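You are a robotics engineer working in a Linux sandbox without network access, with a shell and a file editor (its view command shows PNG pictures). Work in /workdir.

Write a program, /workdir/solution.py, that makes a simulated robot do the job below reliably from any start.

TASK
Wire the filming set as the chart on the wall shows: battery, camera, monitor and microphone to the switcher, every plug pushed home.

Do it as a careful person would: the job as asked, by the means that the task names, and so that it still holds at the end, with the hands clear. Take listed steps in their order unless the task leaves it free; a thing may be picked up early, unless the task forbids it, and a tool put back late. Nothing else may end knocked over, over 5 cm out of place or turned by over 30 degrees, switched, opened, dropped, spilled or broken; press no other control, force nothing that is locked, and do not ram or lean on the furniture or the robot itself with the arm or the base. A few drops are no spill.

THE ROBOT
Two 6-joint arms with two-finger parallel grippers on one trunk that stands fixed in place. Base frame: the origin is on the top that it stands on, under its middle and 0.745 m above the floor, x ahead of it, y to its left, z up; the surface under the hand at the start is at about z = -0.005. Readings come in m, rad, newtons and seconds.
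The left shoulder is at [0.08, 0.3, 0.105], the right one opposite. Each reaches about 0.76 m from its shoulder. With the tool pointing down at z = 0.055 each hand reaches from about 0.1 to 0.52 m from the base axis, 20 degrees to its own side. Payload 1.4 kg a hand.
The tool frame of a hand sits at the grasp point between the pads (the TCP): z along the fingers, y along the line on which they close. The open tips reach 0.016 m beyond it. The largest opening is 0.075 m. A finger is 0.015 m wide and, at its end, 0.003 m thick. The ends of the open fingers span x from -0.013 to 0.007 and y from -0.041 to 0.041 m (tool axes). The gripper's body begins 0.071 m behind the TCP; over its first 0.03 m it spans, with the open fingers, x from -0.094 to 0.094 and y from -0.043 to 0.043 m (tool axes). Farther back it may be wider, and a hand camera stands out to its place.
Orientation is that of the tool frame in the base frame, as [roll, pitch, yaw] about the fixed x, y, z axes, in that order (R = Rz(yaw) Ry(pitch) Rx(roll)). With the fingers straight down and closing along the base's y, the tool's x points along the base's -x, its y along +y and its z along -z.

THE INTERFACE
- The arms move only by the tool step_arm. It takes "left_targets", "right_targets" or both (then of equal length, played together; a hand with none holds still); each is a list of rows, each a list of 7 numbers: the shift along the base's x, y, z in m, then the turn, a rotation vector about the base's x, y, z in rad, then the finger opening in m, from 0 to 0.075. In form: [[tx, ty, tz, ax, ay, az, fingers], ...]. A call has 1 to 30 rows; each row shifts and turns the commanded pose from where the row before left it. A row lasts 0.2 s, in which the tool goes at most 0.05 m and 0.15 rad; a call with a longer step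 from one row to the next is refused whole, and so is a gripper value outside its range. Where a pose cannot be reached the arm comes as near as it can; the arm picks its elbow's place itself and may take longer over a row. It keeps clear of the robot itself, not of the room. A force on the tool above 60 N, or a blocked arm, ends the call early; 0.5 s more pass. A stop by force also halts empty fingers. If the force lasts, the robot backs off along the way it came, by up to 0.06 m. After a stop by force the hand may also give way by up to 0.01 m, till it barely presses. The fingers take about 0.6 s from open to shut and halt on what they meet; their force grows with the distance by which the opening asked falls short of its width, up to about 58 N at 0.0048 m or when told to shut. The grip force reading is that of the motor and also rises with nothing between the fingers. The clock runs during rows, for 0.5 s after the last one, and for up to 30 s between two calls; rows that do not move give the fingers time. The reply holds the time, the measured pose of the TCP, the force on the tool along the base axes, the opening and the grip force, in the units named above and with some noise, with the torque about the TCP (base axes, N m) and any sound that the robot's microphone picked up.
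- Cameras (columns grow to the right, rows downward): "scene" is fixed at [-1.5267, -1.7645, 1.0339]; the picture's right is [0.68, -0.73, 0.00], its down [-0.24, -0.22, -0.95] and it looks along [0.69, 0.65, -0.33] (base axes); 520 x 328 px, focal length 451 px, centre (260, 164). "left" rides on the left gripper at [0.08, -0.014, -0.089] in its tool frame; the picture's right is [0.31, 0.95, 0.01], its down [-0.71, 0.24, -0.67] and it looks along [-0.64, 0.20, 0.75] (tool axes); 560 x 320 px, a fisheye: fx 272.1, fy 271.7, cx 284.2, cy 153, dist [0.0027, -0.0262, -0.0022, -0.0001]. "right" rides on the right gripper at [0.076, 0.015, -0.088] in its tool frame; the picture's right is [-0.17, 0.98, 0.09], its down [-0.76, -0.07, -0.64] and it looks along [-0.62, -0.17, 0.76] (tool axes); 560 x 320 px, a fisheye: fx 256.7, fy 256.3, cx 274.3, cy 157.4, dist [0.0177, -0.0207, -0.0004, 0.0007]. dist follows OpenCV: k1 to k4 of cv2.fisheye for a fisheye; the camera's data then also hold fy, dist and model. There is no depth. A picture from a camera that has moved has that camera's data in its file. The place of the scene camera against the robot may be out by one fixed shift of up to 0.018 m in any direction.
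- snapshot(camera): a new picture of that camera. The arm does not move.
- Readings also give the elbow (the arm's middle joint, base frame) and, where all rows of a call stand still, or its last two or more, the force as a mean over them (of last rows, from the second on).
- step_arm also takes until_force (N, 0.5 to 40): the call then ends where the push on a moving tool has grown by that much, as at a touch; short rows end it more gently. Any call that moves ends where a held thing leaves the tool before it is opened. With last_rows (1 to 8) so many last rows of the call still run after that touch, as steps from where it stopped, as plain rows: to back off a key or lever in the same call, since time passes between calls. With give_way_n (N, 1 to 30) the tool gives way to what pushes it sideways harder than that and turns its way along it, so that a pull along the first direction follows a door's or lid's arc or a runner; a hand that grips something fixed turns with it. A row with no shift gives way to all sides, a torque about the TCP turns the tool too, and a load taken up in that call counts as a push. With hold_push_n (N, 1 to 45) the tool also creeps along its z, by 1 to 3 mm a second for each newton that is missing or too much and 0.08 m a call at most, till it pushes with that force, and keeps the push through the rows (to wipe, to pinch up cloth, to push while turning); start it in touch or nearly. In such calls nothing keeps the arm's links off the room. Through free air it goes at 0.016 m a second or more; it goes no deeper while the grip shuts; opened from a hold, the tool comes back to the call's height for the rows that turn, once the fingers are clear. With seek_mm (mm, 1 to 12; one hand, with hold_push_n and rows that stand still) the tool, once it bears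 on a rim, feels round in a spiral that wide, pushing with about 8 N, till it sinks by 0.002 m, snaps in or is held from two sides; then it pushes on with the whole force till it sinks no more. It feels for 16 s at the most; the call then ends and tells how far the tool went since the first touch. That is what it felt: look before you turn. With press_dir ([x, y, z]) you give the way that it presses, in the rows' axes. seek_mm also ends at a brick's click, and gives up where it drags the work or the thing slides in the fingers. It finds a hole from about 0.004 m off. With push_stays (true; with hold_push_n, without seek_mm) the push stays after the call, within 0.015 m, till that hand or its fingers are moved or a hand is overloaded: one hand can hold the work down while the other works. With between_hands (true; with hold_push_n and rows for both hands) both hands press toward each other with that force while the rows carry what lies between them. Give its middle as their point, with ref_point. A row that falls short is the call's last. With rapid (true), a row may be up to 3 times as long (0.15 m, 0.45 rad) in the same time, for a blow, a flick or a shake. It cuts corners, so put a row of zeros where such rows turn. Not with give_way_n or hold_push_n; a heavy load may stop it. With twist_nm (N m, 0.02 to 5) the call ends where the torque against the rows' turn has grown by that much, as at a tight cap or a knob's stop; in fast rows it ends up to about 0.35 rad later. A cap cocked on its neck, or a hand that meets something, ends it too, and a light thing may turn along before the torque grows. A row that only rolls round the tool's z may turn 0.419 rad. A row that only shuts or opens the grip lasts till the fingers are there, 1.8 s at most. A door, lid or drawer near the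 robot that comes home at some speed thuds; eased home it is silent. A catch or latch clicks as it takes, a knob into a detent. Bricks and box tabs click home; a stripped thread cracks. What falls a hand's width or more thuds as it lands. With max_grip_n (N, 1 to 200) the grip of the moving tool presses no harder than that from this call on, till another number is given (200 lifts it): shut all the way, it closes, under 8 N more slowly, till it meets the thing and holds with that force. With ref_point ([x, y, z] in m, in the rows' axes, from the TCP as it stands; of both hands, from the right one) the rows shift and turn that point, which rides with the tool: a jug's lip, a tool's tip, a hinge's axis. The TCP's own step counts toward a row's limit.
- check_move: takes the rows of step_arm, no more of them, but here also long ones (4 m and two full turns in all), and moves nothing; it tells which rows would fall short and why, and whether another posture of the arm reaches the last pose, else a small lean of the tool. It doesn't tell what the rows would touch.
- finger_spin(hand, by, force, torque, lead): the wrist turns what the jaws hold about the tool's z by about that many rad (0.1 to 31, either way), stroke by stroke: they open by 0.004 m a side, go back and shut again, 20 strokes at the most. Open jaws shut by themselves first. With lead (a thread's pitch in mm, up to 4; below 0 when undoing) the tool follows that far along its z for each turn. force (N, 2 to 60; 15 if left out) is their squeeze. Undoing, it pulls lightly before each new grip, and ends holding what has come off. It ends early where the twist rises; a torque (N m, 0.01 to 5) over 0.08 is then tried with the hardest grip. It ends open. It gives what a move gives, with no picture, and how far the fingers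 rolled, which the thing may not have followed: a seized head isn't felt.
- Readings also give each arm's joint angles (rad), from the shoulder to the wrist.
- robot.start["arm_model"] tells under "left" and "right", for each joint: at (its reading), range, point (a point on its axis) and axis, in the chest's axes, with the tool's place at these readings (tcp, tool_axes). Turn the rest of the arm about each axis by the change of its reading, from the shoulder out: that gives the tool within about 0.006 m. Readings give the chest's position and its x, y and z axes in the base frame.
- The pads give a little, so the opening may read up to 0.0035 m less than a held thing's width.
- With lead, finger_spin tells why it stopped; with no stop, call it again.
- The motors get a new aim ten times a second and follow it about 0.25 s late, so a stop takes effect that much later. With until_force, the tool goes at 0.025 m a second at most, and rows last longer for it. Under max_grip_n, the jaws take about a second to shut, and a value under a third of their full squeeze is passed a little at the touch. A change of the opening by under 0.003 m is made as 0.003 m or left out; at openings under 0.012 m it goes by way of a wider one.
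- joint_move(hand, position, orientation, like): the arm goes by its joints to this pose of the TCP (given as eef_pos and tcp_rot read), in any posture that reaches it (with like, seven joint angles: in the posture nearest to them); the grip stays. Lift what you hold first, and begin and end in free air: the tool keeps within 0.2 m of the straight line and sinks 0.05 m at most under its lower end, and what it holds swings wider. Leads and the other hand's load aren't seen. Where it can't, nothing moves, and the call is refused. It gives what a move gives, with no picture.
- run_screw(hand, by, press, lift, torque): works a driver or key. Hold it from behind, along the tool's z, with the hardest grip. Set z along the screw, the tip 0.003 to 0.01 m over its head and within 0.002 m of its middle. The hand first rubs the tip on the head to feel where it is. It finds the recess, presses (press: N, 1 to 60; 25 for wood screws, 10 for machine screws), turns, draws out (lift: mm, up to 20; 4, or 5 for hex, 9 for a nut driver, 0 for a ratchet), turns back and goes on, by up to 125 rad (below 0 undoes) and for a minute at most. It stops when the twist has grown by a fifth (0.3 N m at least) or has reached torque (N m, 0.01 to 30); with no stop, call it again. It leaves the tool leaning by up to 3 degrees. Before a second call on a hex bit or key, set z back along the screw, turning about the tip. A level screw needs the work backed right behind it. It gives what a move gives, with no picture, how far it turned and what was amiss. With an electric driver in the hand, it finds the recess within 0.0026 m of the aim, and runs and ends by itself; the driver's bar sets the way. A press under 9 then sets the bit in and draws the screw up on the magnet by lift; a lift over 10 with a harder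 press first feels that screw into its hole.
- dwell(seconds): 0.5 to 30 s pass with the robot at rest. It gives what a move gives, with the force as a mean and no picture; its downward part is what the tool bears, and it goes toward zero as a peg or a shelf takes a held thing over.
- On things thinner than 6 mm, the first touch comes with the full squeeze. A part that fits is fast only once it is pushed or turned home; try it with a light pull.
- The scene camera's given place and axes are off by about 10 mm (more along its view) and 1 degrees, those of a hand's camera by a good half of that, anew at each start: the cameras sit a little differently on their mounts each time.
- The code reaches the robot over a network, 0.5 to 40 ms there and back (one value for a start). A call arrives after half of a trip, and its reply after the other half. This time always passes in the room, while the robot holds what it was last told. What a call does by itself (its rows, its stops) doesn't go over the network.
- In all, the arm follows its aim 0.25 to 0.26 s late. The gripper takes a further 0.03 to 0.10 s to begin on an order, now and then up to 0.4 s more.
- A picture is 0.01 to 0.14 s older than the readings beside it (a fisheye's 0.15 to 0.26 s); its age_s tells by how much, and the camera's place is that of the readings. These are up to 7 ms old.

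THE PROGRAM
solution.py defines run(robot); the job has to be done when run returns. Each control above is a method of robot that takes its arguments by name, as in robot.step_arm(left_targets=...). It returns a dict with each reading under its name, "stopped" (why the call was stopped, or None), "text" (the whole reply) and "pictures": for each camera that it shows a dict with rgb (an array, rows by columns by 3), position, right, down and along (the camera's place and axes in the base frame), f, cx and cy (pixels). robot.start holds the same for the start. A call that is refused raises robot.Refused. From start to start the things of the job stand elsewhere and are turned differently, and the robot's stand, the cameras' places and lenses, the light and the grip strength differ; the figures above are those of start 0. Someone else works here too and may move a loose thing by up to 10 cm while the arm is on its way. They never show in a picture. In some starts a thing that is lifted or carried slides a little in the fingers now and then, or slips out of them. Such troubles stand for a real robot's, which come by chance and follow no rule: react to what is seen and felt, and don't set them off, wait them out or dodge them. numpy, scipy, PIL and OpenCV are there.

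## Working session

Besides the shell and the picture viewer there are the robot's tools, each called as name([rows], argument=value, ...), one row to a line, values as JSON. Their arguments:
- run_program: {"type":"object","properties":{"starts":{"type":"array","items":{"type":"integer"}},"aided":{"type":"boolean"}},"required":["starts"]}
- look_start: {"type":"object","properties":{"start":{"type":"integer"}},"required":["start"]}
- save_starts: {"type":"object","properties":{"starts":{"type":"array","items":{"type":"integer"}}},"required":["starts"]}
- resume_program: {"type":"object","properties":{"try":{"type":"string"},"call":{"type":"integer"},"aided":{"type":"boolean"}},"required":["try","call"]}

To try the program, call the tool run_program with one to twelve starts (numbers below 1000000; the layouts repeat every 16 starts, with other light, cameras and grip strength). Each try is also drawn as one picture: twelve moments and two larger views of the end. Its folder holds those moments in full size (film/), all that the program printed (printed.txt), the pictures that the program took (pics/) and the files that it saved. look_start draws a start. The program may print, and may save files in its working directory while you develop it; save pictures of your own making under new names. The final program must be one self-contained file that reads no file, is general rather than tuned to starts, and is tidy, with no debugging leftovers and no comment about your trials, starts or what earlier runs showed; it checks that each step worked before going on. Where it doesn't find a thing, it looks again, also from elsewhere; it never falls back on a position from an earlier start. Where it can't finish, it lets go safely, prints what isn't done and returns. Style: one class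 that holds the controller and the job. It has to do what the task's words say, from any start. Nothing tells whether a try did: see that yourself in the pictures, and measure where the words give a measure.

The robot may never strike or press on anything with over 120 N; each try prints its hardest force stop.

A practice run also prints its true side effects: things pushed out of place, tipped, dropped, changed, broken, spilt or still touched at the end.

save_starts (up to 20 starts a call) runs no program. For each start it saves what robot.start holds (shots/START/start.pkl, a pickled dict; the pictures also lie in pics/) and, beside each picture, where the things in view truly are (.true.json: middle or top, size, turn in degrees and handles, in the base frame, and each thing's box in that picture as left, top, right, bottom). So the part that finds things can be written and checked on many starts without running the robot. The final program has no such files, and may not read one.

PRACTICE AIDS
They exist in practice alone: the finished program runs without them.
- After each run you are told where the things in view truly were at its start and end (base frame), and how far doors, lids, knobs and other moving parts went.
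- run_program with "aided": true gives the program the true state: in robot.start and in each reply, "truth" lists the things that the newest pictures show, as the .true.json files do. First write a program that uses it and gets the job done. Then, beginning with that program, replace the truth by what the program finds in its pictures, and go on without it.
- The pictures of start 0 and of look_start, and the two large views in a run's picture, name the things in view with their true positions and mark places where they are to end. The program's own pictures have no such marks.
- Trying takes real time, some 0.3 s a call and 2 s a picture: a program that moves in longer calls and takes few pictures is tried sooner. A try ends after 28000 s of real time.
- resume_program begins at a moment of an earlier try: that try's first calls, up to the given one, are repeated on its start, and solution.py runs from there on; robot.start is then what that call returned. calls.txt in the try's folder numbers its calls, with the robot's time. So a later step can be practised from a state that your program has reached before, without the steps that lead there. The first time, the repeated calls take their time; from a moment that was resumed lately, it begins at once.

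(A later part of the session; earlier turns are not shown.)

```bash
cd /workdir; cat src/c_faces.py src/d_leads.py
```

```text
    # ---------------------------------------------------------------- cameras

    @staticmethod
    def camera_axes(picture):
        return Rotation.from_matrix(np.stack([picture['right'], picture['down'], picture['along']], 1)).as_matrix()

    def mount(self, hand):
        """Where a camera is said to sit on its hand."""
        picture, (toe, frame) = self.robot.start['pictures'][hand], self.pose(hand)
        return (picture['position'] - toe) @ frame, frame.T @ self.camera_axes(picture)

    def look(self, hand):
        picture = self.listen(self.robot.snapshot(camera=hand))['pictures'][hand]
        offset, axes = self.mounts[hand]
        frame = self.camera_axes(picture) @ axes.T
        rgb = cv2.GaussianBlur(np.asarray(picture['rgb'], np.float32), (0, 0), 0.5)
        return Record(hand=hand, rgb=rgb, grey=rgb.min(2), opening=self.reading[hand + '_opening'],
                      motors=self.posture(hand, picture['position'] - frame @ offset, frame, NO_ERROR),
                      focal=np.array([picture['f'], picture['fy']]), centre=np.array([picture['cx'], picture['cy']]),
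                      bend=np.r_[picture['dist'][::-1], 1], marks={}, paints={},
                      other_arm=self.balls(OTHER[hand], self.joints(OTHER[hand]), self.grip[OTHER[hand]]))

    def eye(self, view, error=None):
        """The true place and axes of the camera that took a view."""
        error = self.error[view.hand] if error is None else error
        toe, frame, _, _ = self.chain(view.hand, view.motors + self.offsets(view.hand, view.motors, error), error)
        offset, axes = self.eye_on_hand(view.hand, error)
        return toe + frame @ offset, frame @ axes

    def eye_on_hand(self, hand, error=None):
        error = self.error[hand] if error is None else error
        return self.mounts[hand][0] + error[9:12], turn(error[6:9]) @ self.mounts[hand][1]

    @staticmethod
    def project(view, eye, points):
        local = (points - eye[0]) @ eye[1]
        aside = np.hypot(local[..., 0], local[..., 1]) + 1e-12
        angle = np.arctan2(aside, local[..., 2])
        return view.centre + view.focal * local[..., :2] * (angle * np.polyval(view.bend, angle ** 2) / aside)[..., None]

    @staticmethod
    def rays(view, eye, pixels):
        flat = (pixels - view.centre) / view.focal
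        angle = radius = length(flat) + 1e-12
        for _ in range(8):
            angle = np.minimum(radius / np.polyval(view.bend, angle ** 2), 1.6)
        return np.concatenate([flat * (np.sin(angle) / radius)[..., None], np.cos(angle)[..., None]], -1) @ eye[1].T

    @staticmethod
    def sample(image, pixels):
        rows = pixels.astype(np.float32).reshape(len(pixels), -1, 2)
        return cv2.remap(image, rows, None, cv2.INTER_CUBIC).reshape(pixels.shape[:-1] + image.shape[2:])

    # ---------------------------------------------------------------- finding the gear by its printed faces

    @staticmethod
    def draw_text(sheet, text, x, y, size, ink):
        """Write text centred on (x, y), all in mm. Returns where each letter begins and ends."""
        x -= size * sum(LETTER_WIDTH[letter] for letter in text) / 2
        stroke, spans = 0.135 * size, []
        for letter in text:
            width = LETTER_WIDTH[letter] * size
            if letter != ' ':
                rows, columns = np.nonzero(cv2.putText(np.zeros((200, 200), np.uint8), letter, (20, 170), 0, 5, 255))
                inner = width - stroke - size * (0.02 if letter in 'AVWYT' else 0.11)
                xs = x + width / 2 + (columns - (columns.min() + columns.max()) / 2) / max(np.ptp(columns), 1) * inner
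                ys = y + (rows - (rows.min() + rows.max()) / 2) / np.ptp(rows) * (0.7 * size - stroke)
                for dot in zip(xs * DOTS, ys * DOTS):
                    cv2.circle(sheet, (int(dot[0]), int(dot[1])), int(stroke * DOTS / 2), ink, -1)
                spans.append((x, x + width))
            x += width
        return np.array(spans)

    def draw_face(self, name):
        """A drawing of a face, centred on its row of sockets, and its landmarks: x, y, half width, half height."""
        gear, middle = GEAR[name], GEAR[name].width // 2 + 20
        sheet, marks = np.zeros((100 * DOTS, 2 * middle * DOTS), np.float32), []
        x, y = np.meshgrid((np.arange(sheet.shape[1]) + 0.5) / DOTS - middle, (np.arange(100 * DOTS) + 0.5) / DOTS - 50)
        texts = [(name.upper(), 0, 24.5, gear.name_size, 0.55)]
        for across, kind, label, size in gear.sockets:
            half = 12 if kind == 'video' else 8
            hole = ((np.abs(x - across) < 7.3) & (np.abs(y) < 2.8) if kind == 'video'
                    else np.hypot(x - across, y) < (3 if kind == 'power' else 3.5))
            sheet[(np.abs(x - across) < half) & (np.abs(y) < 8) & ~hole] = 0.8
            marks.append((across, 0, half + 2.5, 10.5))
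            texts.append((label, across, -15.8, size, 1.0))
        for text, across, down, size, ink in texts:
            spans = self.draw_text(sheet, text, middle + across, 50 + down, size, ink) - middle
            marks += [((part[0, 0] + part[-1, 1]) / 2, down, (part[-1, 1] - part[0, 0]) / 2 + 0.5, 0.35 * size + 2)
                      for part in np.array_split(spans, len(spans) // 2)]
        return Record(sheet=cv2.resize(sheet, None, fx=2 / DOTS, fy=2 / DOTS, interpolation=cv2.INTER_AREA),
                      marks=np.array(marks), middle=middle)

    def on_face(self, place, x, y, scale=None):
        """Base points of a face's points, x to the right and y down (mm)."""
        x, y = np.asarray(x)[..., None], np.asarray(y)[..., None]
        return place[:3] + (scale or self.scale) / 1000 * (x * ahead(place[3] - np.pi / 2) - y * UP)

    def match_marks(self, view, eye, name, place, reach):
        """Find a face's landmarks within reach (mm) of where they should be: x, y, column, row, score."""
        drawing, found, slack = self.drawings[name], [], int(2 * reach)
        x, y = np.meshgrid(np.arange(0.25 - drawing.middle, drawing.middle, 0.5), np.arange(-49.75, 50, 0.5))
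        pixels = self.project(view, eye, self.on_face(place, x, y))
        image, mid = self.sample(view.grey, pixels), 2 * drawing.middle
        blur = np.minimum(6, 1 / length(pixels[[100, 101], [mid + 1, mid]] - pixels[100, mid]))
        model = cv2.GaussianBlur(drawing.sheet, (0, 0), sigmaX=blur[0], sigmaY=blur[1])
        for across, down, half_x, half_y in drawing.marks:
            x0, x1 = int(mid + 2 * (across - half_x)), int(mid + 2 * (across + half_x)) + 1
            y0, y1 = int(100 + 2 * (down - half_y)), int(100 + 2 * (down + half_y)) + 1
            score = cv2.matchTemplate(image[y0 - slack:y1 + slack, x0 - slack:x1 + slack], model[y0:y1, x0:x1],
                                      cv2.TM_CCOEFF_NORMED)
            _, best, _, (i, j) = cv2.minMaxLoc(score)
            if best > 0.75 and 0 < min(i, j) and max(i, j) < 2 * slack:
                di, dj = ((b - a) / (2 * (2 * best - a - b) + 1e-9)
                          for a, b in (score[j, [i - 1, i + 1]], score[[j - 1, j + 1], i]))
                point = self.on_face(place, across + (i + di - slack) / 2, down + (j + dj - slack) / 2)
                found.append([across, down, *self.project(view, eye, point), best])
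        return np.reshape(found, (-1, 5))

    def read_face(self, view, name, place):
        """The landmarks of a face that shows about where place puts it, and its place by them; or None."""
        eye = first = self.eye(view)
        to_face = place[:3] - eye[0]
        if (length(to_face) > 0.48 or to_face @ ahead(place[3]) < 0.4 * length(to_face)
                or to_face @ eye[1][:, 2] < 0.4 * length(to_face)):
            return None

        def moved(change):
            spin = turn(change[:3])
            return place[:3] - spin @ to_face + change[3:], spin @ first[1]

        def misses(change):
            return self.project(view, moved(change), self.on_face(place, *marks[:, :2].T)) - marks[:, 2:4]

        change = np.zeros(6)
        for reach in (5, 4, 2.5, 2):
            marks = self.match_marks(view, eye, name, place, reach)
            if len(marks) < 3:
                return None
            change = fit(lambda c: misses(c).ravel() / 0.3, change, 0, np.r_[0.04, 0.04, 0.2, [0.02] * 3], (20, 6, 2, 2))
            eye = moved(change)
        marks = marks[length(misses(change)) < 1.2]
        if len(marks) < 4 or np.ptp(marks[:, 1]) < 10:
            return None
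        return marks, place - np.r_[change[3:], change[2]]

    @staticmethod
    def detail(image):
        """The fine detail of an image, with strong contrasts evened out."""
        image = cv2.GaussianBlur(image, (0, 0), 0.7) - cv2.GaussianBlur(image, (0, 0), 4)
        return image / np.sqrt(cv2.GaussianBlur(image ** 2, (0, 0), 8) + 25)

    def search_faces(self, view, names):
        """Scan upright planes of all bearings and distances for faces. Returns the best guesses for each."""
        eye, models, guesses = self.eye(view), {}, {name: [] for name in names}
        for name in names:
            sheet, mid = cv2.GaussianBlur(self.drawings[name].sheet, (0, 0), 2), 2 * self.drawings[name].middle
            models[name] = self.detail(cv2.resize(sheet[1:199, mid - 99:mid + 99], (66, 66), interpolation=cv2.INTER_AREA))[18:55, 9:57]
        for yaw in np.radians(np.arange(-105, 106, 15)):
            for distance in 0.11 * 1.09 ** np.arange(16):
                half = min(1900 * distance, 1000 * np.sqrt(0.47 ** 2 - distance ** 2))
                plane = np.r_[(eye[0] + distance * ahead(yaw))[:2], self.table + SOCKET_HEIGHT, yaw]
                xs, ys = np.arange(-half, half, 1.5), np.arange(-62, 73, 1.5)
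                xs = xs[np.all(np.abs(self.project(view, eye, self.on_face(plane, xs, 0)) - view.centre) < [280, 190], 1)]
                if len(xs) < 50:
                    continue
                image = self.detail(self.sample(view.grey, self.project(view, eye, self.on_face(plane, *np.meshgrid(xs, ys)))))
                energy = np.sqrt(cv2.matchTemplate(image ** 2 + 0.02, np.ones((37, 48), np.float32), cv2.TM_CCORR))
                for name, model in models.items():
                    scores = cv2.matchTemplate(image, model / np.linalg.norm(model), cv2.TM_CCORR) / energy
                    _, score, _, (i, j) = cv2.minMaxLoc(scores)
                    guesses[name].append([score, *self.on_face(plane, xs[i] + 35.25, ys[j] + 21.75), yaw])
        return {name: [np.array(guess[1:]) for guess in sorted(rows, reverse=True)[:4] if guess[0] > 0.45]
                for name, rows in guesses.items()}

    def discover(self, views, names):
        """Search views for these pieces of gear; a face goes to the piece whose drawing fits it best."""
        sightings = []
        for view in views:
            for name, guesses in self.search_faces(view, names).items():
                for marks, place in filter(None, (self.read_face(view, name, guess) for guess in guesses)):
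                    sightings.append((marks[:, 4].sum() / len(self.drawings[name].marks), name, place))
        found = []
        for quality, name, place in sorted(sightings, key=lambda sighting: -sighting[0]):
            others = self.blocks(other for other in self.gear if other in found or other not in names)
            taken = others and self.distances(place[:3] + 0.05 * ahead(place[3]), np.array(others)).min() < 0.015
            if name not in found and not taken and quality > (0.55 if name == 'switcher' else 0.7):
                self.gear[name] = place
                found.append(name)
        return found

    def find_toes(self, hand, views):
        """The pixels of the open fingers' toes: where the fingertips' edges show in all these views."""
        views = [view for view in views if view.hand == hand]
        slopes = np.array([np.gradient(np.log(view.rgb.mean(2) + 10))[::-1] for view in views])
        toes = []
        for side in (1, -1):
            corners = self.project(views[0], self.eye_on_hand(hand), (FINGERTIP + [0, WIDE / 2, 0]) * [1, side, 1])
            left, top = corners[0].astype(int) - 60
            score = np.zeros((120, 120), np.float32)
            for a, b in corners[[[0, 1], [1, 2], [0, 3], [3, 4]]] - corners[0]:
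                across = np.array([b[1] - a[1], a[0] - b[0]]) / length(b - a)
                edge = np.mean(np.tensordot(across, slopes, (0, 1)) ** 2 / (np.sum(slopes ** 2, 1) + 0.05 ** 2) ** 0.7, 0)
                for point in np.linspace(a, b, int(length(b - a)) + 2):
                    score += cv2.getRectSubPix(edge.astype(np.float32), (120, 120), point + [left + 59.5, top + 59.5])
            best = cv2.minMaxLoc(cv2.resize(score, None, fx=4, fy=4, interpolation=cv2.INTER_CUBIC))[3]
            toes.append((np.array(best) - 1.5) / 4 + [left, top])
        return np.array(toes)

    def calibrate(self, views):
        """Fit the arms' and cameras' errors, the gear's places and the scale to all landmarks in these views."""
        for view in views:
            for name, place in self.gear.items():
                if name not in view.marks and (reading := self.track(view, name, place)):
                    view.marks[name] = reading[0]
        views, names = [view for view in views if view.marks], list(self.gear)
        places = np.ravel([self.gear[name][[0, 1, 3]] for name in names])

        def unpack(x):
            return (dict(zip(SIDE, x[:36].reshape(2, 18))),
                    {name: np.r_[a, b, x[36], yaw] for name, (a, b, yaw) in zip(names, x[38:].reshape(-1, 3))})

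        def misses(x):
            (errors, gear), rows = unpack(x), []
            for view in views:
                eye = self.eye(view, errors[view.hand])
                for name, marks in view.marks.items():
                    rows.append(self.project(view, eye, self.on_face(gear[name], *marks[:, :2].T, x[37])) - marks[:, 2:4])
            for view, toes in self.toes:
                tips = np.array([[0, WIDE / 2, 0], [0, -WIDE / 2, 0]])
                rows.append(self.project(view, self.eye_on_hand(view.hand, errors[view.hand]), tips) - toes)
            return np.concatenate(rows).ravel() / 0.7

        x = fit(misses, np.r_[*self.error.values(), self.table + SOCKET_HEIGHT * self.scale, self.scale, places],
                np.r_[USUAL_ERROR, USUAL_ERROR, 0.036, 1, places],
                np.r_[ERROR_SPREAD, ERROR_SPREAD, 0.01, 0.05, [0.1, 0.1, 1] * len(names)], (100, 20, 5, 2, 1.5, 1.5))
        self.error, self.gear = unpack(x)
        self.table, self.scale = x[36] - SOCKET_HEIGHT * x[37], x[37]

    def track(self, view, name, place):
        """Read a face that stands within a few centimetres of place."""
        eye, drawing = self.eye(view), self.drawings[name]
        xs, ys = np.arange(-drawing.middle - 29.5, drawing.middle + 30), np.arange(-69.5, 70)
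        image = self.detail(self.sample(view.grey, self.project(view, eye, self.on_face(place, *np.meshgrid(xs, ys)))))
        model = self.detail(cv2.resize(drawing.sheet, None, fx=0.5, fy=0.5, interpolation=cv2.INTER_AREA))
        i, j = cv2.minMaxLoc(cv2.matchTemplate(image, cv2.GaussianBlur(model, (0, 0), 1)[26:-16, 22:-22], cv2.TM_CCORR))[3]
        reading = self.read_face(view, name, np.r_[self.on_face(place, i - 52, j - 46), place[3]])
        return reading if reading and len(reading[0]) > 0.35 * len(drawing.marks) else None

    # ---------------------------------------------------------------- finding the leads

    def cover(self, view, eye, solids):
        """The pixels that convex solids cover, each given by points on its surface."""
        mask = np.zeros(view.grey.shape, np.uint8)
        for points in solids:
            points = points[(points - eye[0]) @ eye[1][:, 2] > 0.25 * length(points - eye[0])]
            if len(points):
                cv2.fillConvexPoly(mask, cv2.convexHull(self.project(view, eye, points).round().astype(np.int32)), 1)
        return mask > 0

    @staticmethod
    def skin(centres, radii):
        ways = grid(*[[-1, -0.001, 1]] * 3)
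        return (centres[:, None] + radii[:, None, None] * ways / length(ways)[:, None]).reshape(-1, 3)

    @staticmethod
    def lattice(box, count, margin=0.0):
        return box[:3] + grid(*[np.linspace(-1, 1, count)] * 3) * (box[3:6] + margin) @ turn(-UP * box[6])

    def finger_cover(self, view, sides=(1, -1), margin=0.0015):
        finger = self.skin(FINGER_BALLS[:, :3] - TOE + [0, view.opening / 2, 0], FINGER_BALLS[:, 3] + margin)
        return self.cover(view, self.eye_on_hand(view.hand), [finger * [1, side, 1] for side in sides])

    def paint(self, view):
        """Work out where a view shows the table, and how much each pixel there looks like each lead."""
        if view.paints:
            return view.paints
        eye, solids = self.eye(view), []
        rays = self.rays(view, eye, np.stack(np.meshgrid(*map(np.arange, view.grey.shape[::-1])), -1))
        view.ranges = (eye[0][2] - self.table - 0.006) / np.maximum(-rays[..., 2], 1e-3)
        view.ground = eye[0] + rays * view.ranges[..., None]
        for boxes, lowest in ((self.obstacles(), 0.012), (self.blocks({'battery'} & set(self.gear)), 0)):
            solids += [np.maximum(self.lattice(np.array(box), 5, 0.003), [-1, -1, self.table + lowest]) for box in boxes]
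        centres, radii = view.other_arm
        solids += [self.skin(centres[part], radii[part]) for part in np.split(np.arange(len(radii)), [11, 22, 35])]
        bare = ((view.ranges < 0.55) & (rays[..., 2] < -0.3) & (cv2.erode(view.rgb.max(2), np.ones((5, 5))) > 12)
                & ~self.cover(view, eye, solids) & ~self.finger_cover(view))
        view.bare = bare.astype(np.float32)
        rgb = view.rgb / (np.median(view.rgb[bare], 0) if bare.any() else 128)
        view.tones = {colour: rgb @ np.float32(lead.tint) for colour, lead in LEADS.items()}
        for colour, tone in view.tones.items():
            view.paints[colour] = np.clip(4 * tone / (rgb.max(2) + 0.15) - 0.8, 0, 1) * bare
        light = usual = rgb.min(2)
        filled = np.where(bare, np.maximum(light, 0.85), cv2.dilate(light * bare, np.ones((9, 9))))
        for size in (91, 61, 41, 27, 19):
            wide = cv2.morphologyEx(filled, cv2.MORPH_OPEN, np.ones((size, size)))
            usual = np.where(size > np.minimum(0.028 * view.focal[0] / view.ranges, 90), wide, usual)
        usual = np.maximum(1.06 * usual, cv2.medianBlur(np.uint8(np.where(bare, 100 * light.clip(0.85, 2.5), 100)), 61) / np.float32(100))
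        step = np.maximum(cv2.dilate(light, np.ones((5, 5))) / usual - 1, 0.28)
        coloured = cv2.dilate(sum(view.paints.values()) - view.paints['white'], np.ones((3, 3)))
        view.tones['white'] = 1.5 * np.where(coloured > 0.3, 1.1 * usual, light)
        view.paints['white'] = np.clip(2 * (light / usual - 1) / step - 0.5, 0, 1) * bare
        return view.paints

    def plug_shape(self, colour):
        """Points on the edges of a plug's body: x towards its tip, y to the left, z up."""
        half = np.array(LEADS[colour].half)
        if LEADS[colour].kind == 'video':
            signs, ways = grid(*[[-1, 1]] * 3), grid(*[[0, 1]] * 3)[1:]
            points = signs[:, None] * (half - 1.8 + 1.8 * ways / length(ways)[:, None])
        else:
            points = half * np.array([np.c_[np.full(24, end), circle(24)] for end in (-1, 1)])
        return points.reshape(-1, 3) * self.scale / 1000

    def outline(self, view, eye, points, count):
        """Pixels along the outlines of sets of points, with their outward normals and the length each stands for."""
        pixels = self.project(view, eye, points)
        corners = np.take_along_axis(pixels, np.argmax(pixels @ circle(24).T, -2)[..., None], -2)[..., None, :]
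        sides = np.roll(corners, -1, -3) - corners
        spans = length(sides) + 1e-9
        return corners + sides * (np.arange(count)[:, None] + 0.5) / count, sides[..., ::-1] * [1, -1] / spans[..., None], spans / count

    def plug_score(self, view, colour, places):
        """How well the outlines of plugs that lie at these places (x, y, yaw) fit a view, from 0 to 1."""
        eye, paint, tone = self.eye(view), self.paint(view)[colour], view.tones[colour]
        middles = np.c_[places[:, :2], np.full(len(places), self.table + 0.0065)][:, None]
        pixels, normals, spans = self.outline(view, eye, middles + self.plug_shape(colour) @ turn(-places[:, 2:] * UP), 4)
        normals *= max(1.2, 0.0008 * view.focal[0] / length(middles[0, 0] - eye[0]))
        step = self.sample(tone, pixels - normals) - self.sample(tone, pixels + normals)
        inward = self.project(view, eye, middles + 0.003 * UP)[:, None] - pixels
        filled = self.sample(paint, pixels + inward * (0.55 if colour == 'white' else 0.3))
        return np.average(np.mean(step / np.hypot(step, 0.15) - 0.5 * (1 - filled), 2), 1, spans[..., 0])

    def trace(self, view, colour, place):
        """Follow the cord from a plug for as long as it shows: x, y and the yaw back to the plug, every 10 mm."""
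        eye, paints = self.eye(view), self.paint(view)
        hidden = np.maximum(1 - view.bare, sum(paints.values()) - paints[colour])
        point, yaw = np.r_[place[:2], self.table + 0.004] - 0.015 * ahead(place[2]), place[2]
        cord, bends, blind = [], np.radians(np.arange(-40, 41, 4)), 0
        while blind < 4 and len(cord) < 40:
            line = point - np.linspace(0.006, 0.018, 5)[:, None, None] * ahead(yaw + bends)
            flank = np.cross(line - eye[0], ahead(yaw + bends))
            flank *= 0.007 / length(flank)[..., None]
            middle, *flanks = (self.sample(paints[colour], self.project(view, eye, line + side * flank)) for side in (0, 1, -1))
            seen = (middle - np.maximum(*flanks)).mean(0)
            best = np.argmax(np.convolve(seen, [0.1, 0.25, 0.3, 0.25, 0.1], 'same') - 0.2 * np.abs(bends))
            if seen[best] + self.sample(hidden, self.project(view, eye, line[:, best])).mean() < 0.3:
                break
            yaw += bends[best]
            point = point - 0.01 * ahead(yaw)
            blind = 0 if seen[best] > 0.45 else blind + 1
            if not blind:
                cord.append([*point[:2], yaw])
        return np.reshape(cord, (-1, 3))

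    def find_plugs(self, view, colour):
        """The plugs of this colour that lie on the table in a view, the clearest first."""
        paint, plugs = self.paint(view)[colour], []
        depth = cv2.distanceTransform((paint > 0.5).astype(np.uint8), cv2.DIST_L2, 5) * view.ranges / view.focal[0]
        for _ in range(25):
            pixel = np.unravel_index(np.argmax(depth), depth.shape)
            if depth[pixel] < (0.003 if colour == 'white' else 0.004):
                break
            middle = view.ground[pixel]
            depth[length(view.ground - middle) < 0.02] = 0
            score, place = climb(lambda places: self.plug_score(view, colour, places),
                                 np.r_[middle[:2], 0], np.array([0.008, 0.008, np.pi]), count=120)
            cord, place = max(((self.trace(view, colour, way), way) for way in (place, place + [0, 0, np.pi])),
                              key=lambda pair: len(pair[0]))
            if score > 0.6 and len(cord) >= 2:
                score += 0.01 * min(len(cord), 6) - 0.6 * max(view.ranges[pixel] - 0.3, 0)
                plugs.append(Record(colour=colour, place=place, score=score, view=view, cord=cord))
        return self.distinct(plugs)

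    @staticmethod
    def distinct(plugs):
        kept = []
        for plug in sorted(plugs, key=lambda plug: -plug.score):
            if all(length(plug.place[:2] - other.place[:2]) > 0.025 for other in kept):
                kept.append(plug)
        return kept
```

```bash
cd /workdir; cat src/e_pick.py src/f_insert.py
```

```text
    # ---------------------------------------------------------------- picking plugs up

    @staticmethod
    def mirrored(hand, x, y, z, yaw, tilt):
        return np.array([x, y * SIDE[hand], z]), attitude(np.radians(yaw * SIDE[hand]), np.radians(tilt))

    def parked(self, hand):
        return length(self.pose(hand)[0] - self.mirrored(hand, *PARKED)[0]) < 0.03

    def park(self, hand):
        if not self.parked(hand):
            self.travel(hand, *self.mirrored(hand, *PARKED))

    def look_at(self, hand, toe, frame):
        """The view from a pose, or None where the hand doesn't get there."""
        self.park(OTHER[hand])
        self.grip[hand] = WIDE
        return self.look(hand) if self.travel(hand, toe, frame, still=2) else None

    def look_from(self, hand, pose):
        return self.look_at(hand, *self.mirrored(hand, *pose)) or self.look(hand)

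    def search(self, colours, thorough):
        """Look over the table, from more and more places, for the loose plugs of these colours. Also returns the views."""
        found, views = {colour: [] for colour in colours}, []
        wanted = {colour: 2 - list(self.seated.values()).count(colour) for colour in colours}
        first, second = sorted(SIDE, key=self.parked)
        for hand, pose in [(hand, pose) for hand, poses in ((first, LOOKOUTS[:3]), (second, LOOKOUTS), (first, LOOKOUTS[3:]))
                           for pose in poses]:
            views.append(self.look_from(hand, pose))
            self.watch(views[-1])
            for colour in colours:
                found[colour] = self.distinct(found[colour] + self.find_plugs(views[-1], colour))
            if not thorough and all(sum(plug.score > 0.85 for plug in found[colour]) >= wanted[colour] for colour in colours):
                break
        return {colour: [plug for plug in found[colour][:wanted[colour]] if plug.score > 0.65] for colour in colours}, views

    def clutter(self, plug, spots, opening):
        """How much of other leads lies where the fingers would close at these spots (x, y, yaw), from 0 to 1."""
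        view = plug.view
        others = cv2.blur(sum(paint for colour, paint in view.paints.items() if colour != plug.colour), (3, 3))
        sweep = grid(np.linspace(-0.008, 0.012, 6), np.linspace(-1, 1, 17) * (opening / 2 + 0.004), [0.003])
        points = np.c_[spots[:, :2], np.full(len(spots), self.table)][:, None] + sweep @ turn(-spots[:, 2:] * UP)
        return np.sort(self.sample(others, self.project(view, self.eye(view), points)))[:, -4:].mean(1).clip(0, 1)

    def width(self, colour):
        return 2 * LEADS[colour].half[1] * self.scale / 1000

    def grasps(self, plug, hand, ways, on_cord=False, margin=0.005):
        """The grasps of a plug, or of its cord, in these ways (turn, tilt) that the hand can make."""
        width = 0.005 if on_cord else self.width(plug.colour)
        found = []
        for spot in plug.cord[1:20:2] if on_cord else [plug.place]:
            yaws, tilts, behind = spot[2] + ways[:, 0], ways[:, 1], length(spot[:2] - plug.place[:2])
            toes = np.r_[spot[:2], self.table] - 0.003 * ahead(spot[2]) + (GRIP_POINT[0] + 0.003) * ahead(yaws)
            frames = attitude(yaws, tilts)
            hovers = toes + 0.055 * UP - 0.03 * tilts[:, None] * ahead(yaws), attitude(yaws, 0.6 * tilts)
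            for slack in (0.018, 0.009):
                opening = width + slack
                room = np.minimum(self.room(hand, toes, frames, opening), self.room(hand, *hovers, opening))
                clutter = self.clutter(plug, np.c_[toes[:, :2], yaws], opening)
                costs = (6 * np.maximum(clutter - 0.2, 0) + 0.004 / np.maximum(room, 1e-4) + 0.004 / slack
                         + 0.05 * np.abs(np.sin(ways[:, 0])) / slack + on_cord + 10 * behind)
                found += [Record(plug=plug, hand=hand, way=ways[i], toe=toes[i], frame=frames[i], opening=opening, width=width,
                                 hover=(hovers[0][i], hovers[1][i]), on_cord=on_cord, spot=spot, behind=behind, cost=costs[i])
                          for i in np.flatnonzero(room > margin)]
        return sorted(found, key=lambda grasp: grasp.cost)

    def touch_down(self, hand, toe, frame):
        """Lower the fingers on to the table, and tell whether they got that far."""
        for force in (4, 7):
            if self.pose(hand)[0][2] > toe[2] + 0.004:
                self.shift(hand, toe - 0.012 * UP, frame, step=0.003, until_force=force)
        return self.pose(hand)[0][2] < toe[2] + 0.009

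    def take(self, grasp):
        """Look at a plug from close by, then grip and lift it. Returns the grasp that was made, or None."""
        hand, colour, way = grasp.hand, grasp.plug.colour, grasp.way
        self.park(OTHER[hand])
        for _ in range(3):
            self.grip[hand] = grasp.opening
            if not self.travel(hand, *grasp.hover, still=2):
                return None
            view = self.look(hand)
            plugs = [plug for plug in self.find_plugs(view, colour)
                     if length(plug.place[:2] - grasp.plug.place[:2]) < 0.12]
            if plugs:
                plug = min(plugs, key=lambda plug: length(plug.place[:2] - grasp.plug.place[:2]))
                options = self.grasps(plug, hand, way + grid([0, -0.15, 0.15, -0.3, 0.3], [0]), grasp.on_cord, 0.001)
            else:
                options = [grasp] * grasp.on_cord
            if not options:
                return None
            planned, grasp = grasp, min(options, key=lambda option: option.cost + 20 * length(option.toe - grasp.toe))
            if length(grasp.toe - planned.toe) < 0.015 and length(turn_between(grasp.frame, planned.frame)) < 0.3:
                break
        self.grip[hand] = grasp.opening
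        if not (self.settle(hand, grasp.toe + 0.018 * UP, grasp.frame, 0.001, 3) and self.touch_down(hand, grasp.toe, grasp.frame)):
            return self.let_go(hand)
        toe, sight = self.pose(hand)[0], grasp.toe - self.eye(view)[0]
        self.shift(hand, grasp.toe + sight * min(toe[2] - self.table, 0.005) / sight[2] + 0.0015 * UP, grasp.frame, still=1)
        if not -0.0035 < self.fingers(hand, 0) - grasp.width < 0.0015 + 0.01 * grasp.on_cord:
            return self.let_go(hand)
        toe, frame = self.pose(hand)
        self.held = Record(colour=colour, width=grasp.width, tilt=grasp.way[1], seat=np.zeros(6),
                           tether=self.tether(colour, grasp.behind))
        self.shift(hand, toe + 0.06 * UP, frame)
        return grasp if self.holds(hand) else self.let_go(hand)

    def holds(self, hand):
        return self.grip[hand] == 0 and self.reading[hand + '_opening'] > max(0.001, self.held.width - 0.004)

    def let_go(self, hand):
        """Open the fingers a little and lift them off what they held."""
        self.fingers(hand, min(WIDE, max(self.grip[hand], self.reading[hand + '_opening'] + 0.012)))
        toe, frame = self.pose(hand)
        self.shift(hand, toe + 0.03 * UP - 0.02 * frame[:, 2], frame, step=0.012)

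    def anchor(self, colour):
        """Where a lead is plugged in already: the socket and the yaw of its plug; or None."""
        return next(((self.socket(*socket), self.gear[socket[0]][3])
                     for socket, seated in self.seated.items() if seated == colour), None)

    def tether(self, colour, behind=0.0):
        """The ball within which a lead that is held so far behind its plug doesn't pull at its other end."""
        anchor = self.anchor(colour)
        return anchor and (anchor[0] - 0.06 * ahead(anchor[1]), CORD_REACH - 1.2 * behind)

    def lay_down(self, hand, toe, frame, way):
        """Draw what the hand holds along way to a spot on the table, so that its cord trails, and let it go."""
        start = toe + 0.03 * UP - 0.06 * way
        if self.room(hand, start, frame, self.held.width) < 0.005:
            start = toe + 0.03 * UP
        if self.holds(hand) and self.travel(hand, start, frame, 0.03, self.held.tether) and self.holds(hand):
            self.shift(hand, toe + 0.012 * UP, frame)
            self.shift(hand, toe + 0.003 * UP, frame)
        self.let_go(hand)

    def resting_places(self, plug, socket, side):
        """Where a plug that points to one side could lie (x, y, yaw) to be picked up for a socket, and what each costs."""
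        x, y, twist = grid(np.arange(0.18, 0.43, 0.03), np.arange(-0.45, 0.451, 0.03), [-0.5, 0, 0.5]).T
        points, anchor = np.c_[x, y, np.full(len(x), self.table)], self.anchor(plug.colour)
        if anchor:
            pull = points - anchor[0] + 0.16 * ahead(anchor[1])
            span = length(points - self.tether(plug.colour)[0])
            costs = np.where(span < CORD_REACH - 0.02, 12 * np.abs(span - 0.3), np.inf)
        else:
            pull = points - np.r_[plug.cord[:15][-1, :2], self.table]
            costs = 15 * np.maximum(0.2 - length(pull), 0) + 2 * length(points[:, :2] - plug.place[:2])
        places = np.c_[x, y, np.arctan2(pull[:, 1], pull[:, 0]) + twist]
        good = (np.isfinite(costs) & (side * np.sin(places[:, 2] - twist) > 0.25)
                & (np.abs((points - self.batten[:3]) @ ahead(self.batten[3] + np.pi / 2)) < BATTEN_HALF - 0.02))
        places, points, twist, costs, room = places[good], points[good], twist[good], costs[good], np.zeros(good.sum())
        if not good.any():
            return places, costs
        for hand in SIDE:
            for tilt in self.tilts(hand, socket, plug.colour)[:1]:
                room = np.maximum(room, np.min([self.room(hand, points, attitude(places[:, 2] + stray, tilt), 0.04)
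                                                for stray in (-0.35, 0.35, -twist)], 0))
        costs += np.where(room > 0.01, 0.03 / np.maximum(room, 0.01), np.inf) + np.abs(twist) + 3 * self.clutter(plug, places, 0.06)
        costs += 1 - self.sample(plug.view.bare, self.project(plug.view, self.eye(plug.view), points))
        return places[np.isfinite(costs)], costs[np.isfinite(costs)]

    def shifts(self, plug, socket, side):
        """The ways to move a plug to where it can be picked up well: grasps with a goal each."""
        places, costs = self.resting_places(plug, socket, side)
        ways, found = grid([0, np.pi], [0.05, 0.55]), []
        for hand in SIDE if len(places) else ():
            best = {}
            for grasp in self.grasps(plug, hand, ways) + self.grasps(plug, hand, ways, on_cord=True):
                best.setdefault((*grasp.way, grasp.on_cord), grasp)
            for grasp in best.values():
                toes = np.c_[places[:, :2], np.full(len(places), self.table)] - min(0.06, grasp.behind) * ahead(places[:, 2])
                frames = attitude(places[:, 2] + grasp.way[0], grasp.way[1])
                total = costs + np.where(self.room(hand, toes, frames, 0.04) > 0.01, grasp.cost, np.inf)
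                if tether := self.tether(plug.colour, grasp.behind):
                    total[length(toes - tether[0]) > tether[1]] = np.inf
                goal = np.argmin(total)
                grasp.cost, grasp.goal = total[goal], (toes[goal], frames[goal], ahead(places[goal, 2]))
                found.append(grasp)
        return [grasp for grasp in found if np.isfinite(grasp.cost)]

    # ---------------------------------------------------------------- plugging in

    def in_hand(self, seat):
        """The middle and the axes, in the tool frame, of a held plug that sits so far off its usual seat."""
        level = attitude(0.0, self.held.tilt).T
        return (seat[..., :3] - GRIP_POINT) @ level.T, level @ heading(seat[..., 3], seat[..., 4], seat[..., 5])

    def gauge(self, views):
        """Fit the held plug's seat in the fingers to its outline and the rim of its rear end."""
        colour, eye = self.held.colour, self.eye_on_hand(views[0].hand)
        shape, clear = self.plug_shape(colour), 1 - np.float32(self.finger_cover(views[0], [np.sign(eye[0][1])], -0.0003))
        tones = np.dstack([view.grey if colour == 'white' else view.rgb @ np.float32(LEADS[colour].tint) for view in views])
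        lights = np.dstack([view.rgb.max(2) for view in views])

        def score(seats):
            middles, axes = self.in_hand(seats)
            total = -0.004 * np.minimum(length(seats / SEAT_SPREAD) ** 2, 8 + length(seats / SLIP_SPREAD) ** 2)
            for points, image, weight in ((shape, tones, 0.75), (shape[shape[:, 0] < 0], lights, 0.25)):
                pixels, normals, spans = self.outline(views[0], eye, middles[:, None] + points @ np.swapaxes(axes, 1, 2), 5)
                step = self.sample(image, pixels - normals) - self.sample(image, pixels + normals)
                edge = np.mean(step / np.hypot(step, 50) if image is tones else np.abs(step) / np.hypot(step, 8), -1)
                seen = self.sample(clear, pixels - 1.5 * normals)
                total += weight * np.average(np.mean(edge * seen + 0.6 * (1 - seen), 2), 1, spans[..., 0])
            return total

        quality, self.held.seat = max((climb(score, self.held.seat, 2 * spread, rounds=16) for spread in (SEAT_SPREAD, SLIP_SPREAD)),
                                      key=lambda found: found[0])
        return quality

    def pin(self):
        """The length of the held plug's metal tip."""
        return LEADS[self.held.colour].tip * self.scale / 1000

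    def plug_pose(self, socket, offset):
        """The hand's pose that lines the held plug up with a socket, its tip so far in, to the left and up."""
        (middle, axes), way = self.in_hand(self.held.seat), heading(self.gear[socket[0]][3])
        nose = LEADS[self.held.colour].half[0] * self.scale / 1000 + self.pin()
        return self.socket(*socket) + way @ (np.subtract(offset, [nose, 0, 0]) - middle @ axes), way @ axes.T

    def tilts(self, hand, socket, colour):
        """The tilts at which a hand can push a plug home in this socket, the best first."""
        place = self.gear[socket[0]]
        home = self.socket(*socket) + heading(place[3]) @ (GRIP_POINT - [0.0135, 0, 0])
        frames, opening, way = attitude(place[3], TILTS), self.width(colour) + 0.01, ahead(place[3])
        room = np.minimum(self.room(hand, home, frames, opening), self.room(hand, home + 0.04 * UP - STANDOFF * way, frames, opening) + 0.002)
        reach = self.leeway(hand, self.posture(hand, home + min(0.08, self.run_out(place)) * way, frames))
        return [TILTS[i] for i in np.argsort(-np.minimum(room, 0.007), kind='stable') if room[i] > 0.002 and reach[i] > 0.05]

    def press(self, hand, toes, frames, forces):
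        """Go through one pose or several while pushing with these forces, by aiming the soft joints beyond them."""
        toes, forces, _ = np.broadcast_arrays(np.atleast_2d(toes), forces, frames[..., 0])
        joints = self.posture(hand, toes, frames)
        if self.leeway(hand, joints).min() < -0.02:
            return False
        _, _, points, axes = self.chain(hand, joints)
        torques = np.sum(np.cross((toes + frames @ [-0.007, 0, -0.003])[:, None] - points, forces[:, None]) * axes, -1)
        goals = np.vstack([self.aim[hand], joints - self.offsets(hand, joints - self.error[hand][:6]) + torques / STIFFNESS])
        return self.drive(hand, np.vstack([np.linspace(a, b, 3 + int(np.abs(b - a).max() / 0.06))[1:]
                                           for a, b in zip(goals, goals[1:])]), still=2)

    def push(self, hand, socket, toe, frame, most):
        """Push the held plug in, ever harder while nothing yields, up to a force. Tells whether it snapped home."""
        place, snaps, force = self.gear[socket[0]], self.snaps, 2
        yaw, left = place[3], min(0.1, self.run_out(place)) + self.pin() + 0.03
        self.aim[hand] = self.motors(hand)
        while force <= most and left > 0 and self.holds(hand) and self.snaps == snaps:
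            frames, forces = frame, [force]
            if force > STEADY_PUSH:
                frames, forces = turn(WIGGLE @ heading(-yaw)) @ frame, [force] * (len(WIGGLE) - 1) + [STEADY_PUSH]
            if not self.press(hand, toe + 0.0005 * ahead(yaw), frames, np.outer(forces, ahead(yaw) - 0.12 * UP)):
                break
            gone, aside, _ = (self.pose(hand)[0] - toe) @ heading(yaw)
            aside -= np.clip(aside, -0.003, 0.003)
            swivel = -aside / (DEPTH + 0.02)  # gear that squares itself on the batten turns about its rear
            toe, frame, yaw = toe + heading(yaw) @ [gone, aside, 0], turn(swivel * UP) @ frame, yaw + swivel
            force += (gone < 0.002) * (2 if force < STEADY_PUSH else 4)
            left -= gone
        self.press(hand, *self.pose(hand), 0 * UP)
        self.gear[socket[0]] = np.r_[place[:3], yaw]
        self.gear[socket[0]][:2] += (self.tip(hand) - (self.snaps > snaps) * self.pin() * ahead(yaw) - self.socket(*socket))[:2]
        return self.snaps > snaps

    def sight(self, view, socket, depth):
        """Correct a face's place, by up to depth along its way, by the print that the fingers leave free, if it shows."""
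        name, eye = socket[0], self.eye(view)
        place, drawing, half = self.gear[name], self.drawings[name], GEAR[name].width / 2 - 3
        middle, axes = self.in_hand(self.held.seat)
        plug = middle + (self.plug_shape(self.held.colour) * [2, 1.3, 1.4] - [0.01, 0, 0]) @ axes.T
        free = np.float32(~self.finger_cover(view) & ~self.cover(view, self.eye_on_hand(view.hand), [plug]))
        image = view.grey - cv2.GaussianBlur(view.grey * free, (0, 0), 8) / (cv2.GaussianBlur(free, (0, 0), 8) + 1e-6)
        image *= free / np.sqrt(cv2.GaussianBlur(free * image ** 2, (0, 0), 12) + 25)
        spots = grid(np.arange(-half, half, 1.2), np.arange(-24, 32, 1.2))
        spots = spots[length(self.on_face(place, *spots.T) - self.socket(*socket)) < 0.1]
        sheet = cv2.GaussianBlur(drawing.sheet, (0, 0), 1.3) - cv2.GaussianBlur(drawing.sheet, (0, 0), 8)
        points, ink = self.on_face(place, *spots.T), self.sample(sheet, 2 * (spots + [drawing.middle, 50]) - 0.5)
        pixels, ways = self.project(view, eye, points), heading(place[3]).T
        slopes = np.float32(self.project(view, eye, points + 0.001 * ways[:, None]) - pixels) / 0.001

        def score(shifts):
            seen = self.sample(image, np.float32(pixels) + np.tensordot(np.float32(shifts), slopes, 1))
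            return seen @ ink / (length(seen) * length(ink) + 1e-9) - 0.02 * np.sum((shifts / spread) ** 2, 1)

        spread = np.array([depth, 0.003 + depth / 2, 0.003])
        quality, shift = climb(score, np.zeros(3), spread, rounds=9)
        if quality > 0.2:
            self.gear[name] = place + np.r_[shift @ ways, 0]
        return quality > 0.2

    def tip(self, hand):
        """Where the held plug's tip is."""
        (toe, frame), (middle, axes) = self.pose(hand), self.in_hand(self.held.seat)
        return toe + frame @ (middle + axes[:, 0] * (LEADS[self.held.colour].half[0] * self.scale / 1000 + self.pin()))

    def line_up(self, hand, socket, offset):
        """Bring the held plug's tip before a socket, this far off its middle. Tells whether both could be seen."""
        name = socket[0]
        if not (self.travel(hand, *self.plug_pose(socket, [self.pin() - STANDOFF, 0, 0.04]), 0.03, self.held.tether, still=2)
                and self.holds(hand)):
            return False
        above = self.look(hand)
        if reading := self.track(above, name, self.gear[name]):
            self.gear[name] = reading[1]
        if self.gauge([above]) < 0.3 or not (reading or self.sight(above, socket, 0.006)):
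            return False
        if self.room(hand, *self.plug_pose(socket, [self.pin(), 0, 0]), self.held.width) < -0.003:
            return False
        self.settle(hand, *self.plug_pose(socket, offset + [-0.01, 0, 0.003]), 0.001, 2)
        before = self.look(hand)
        self.sight(before, socket, 0.002)
        self.gauge([above, before])
        return (self.settle(hand, *self.plug_pose(socket, offset + [-0.007, 0, 0]), 0.0004, 2)
                and self.settle(hand, *self.plug_pose(socket, offset + [-0.004, 0, 0]), 0.0004, 5))

    def draw_back(self, hand, socket):
        """Draw the held plug back from a socket. Tells whether it came free."""
        (toe, frame), way, back = self.pose(hand), ahead(self.gear[socket[0]][3]), self.pin() + 0.012
        self.shift(hand, toe - back * way, frame, 0.008, still=2)
        self.gear[socket[0]][:2] += (self.tip(hand) + 0.007 * way - self.socket(*socket))[:2]
        self.sight(self.look(hand), socket, back - 0.004)
        return (self.socket(*socket) - self.tip(hand)) @ way > 0.005 or not self.holds(hand)

    def plug_in(self, hand, socket):
        """Push the held plug into a socket, trying round the spot where the socket shows. Tells whether it is in."""
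        for aside, up in PROBES:
            offset = np.array([0, aside, up]) / 1000
            if not self.line_up(hand, socket, offset):
                break
            if not self.push(hand, socket, *self.plug_pose(socket, offset), PUSHES[0]):
                if self.draw_back(hand, socket):
                    continue
                if not self.push(hand, socket, *self.pose(hand), PUSHES[1]):
                    self.stuck.add(socket)
            self.seated[socket] = self.held.colour
            self.let_go(hand)
            return True
        return False

    def press_home(self, socket):
        """Grip a plug in its socket and push it, or find it gone. Tells whether it had been short of home."""
        colour = self.seated.pop(socket)
        for hand in sorted(SIDE, key=lambda hand: -SIDE[hand] * self.socket(*socket)[1]):
            for tilt in self.tilts(hand, socket, colour):
                self.park(OTHER[hand])
                self.held = Record(colour=colour, width=self.width(colour), tilt=tilt, seat=np.zeros(6))
                self.grip[hand] = self.held.width + 0.014
                if self.travel(hand, *self.plug_pose(socket, [self.pin() - 0.02, 0, 0.04]), still=2):
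                    self.watch(self.look(hand))
                    self.settle(hand, *self.plug_pose(socket, [self.pin() - 0.005, 0, 0.018]), 0.001, 3)
                    self.settle(hand, *self.plug_pose(socket, [self.pin() - 0.005, 0, 0]), 0.001, 3)
                    self.fingers(hand, 0)
                    gone = not self.holds(hand)
                    amiss = gone or self.push(hand, socket, *self.pose(hand), PUSHES[socket in self.stuck])
                    self.let_go(hand)
                    self.watch(self.look(hand))
                    self.seated |= {} if gone else {socket: colour}
                    self.stuck -= {socket} if amiss else set()
                    return amiss
        self.seated[socket] = colour
        return False
```

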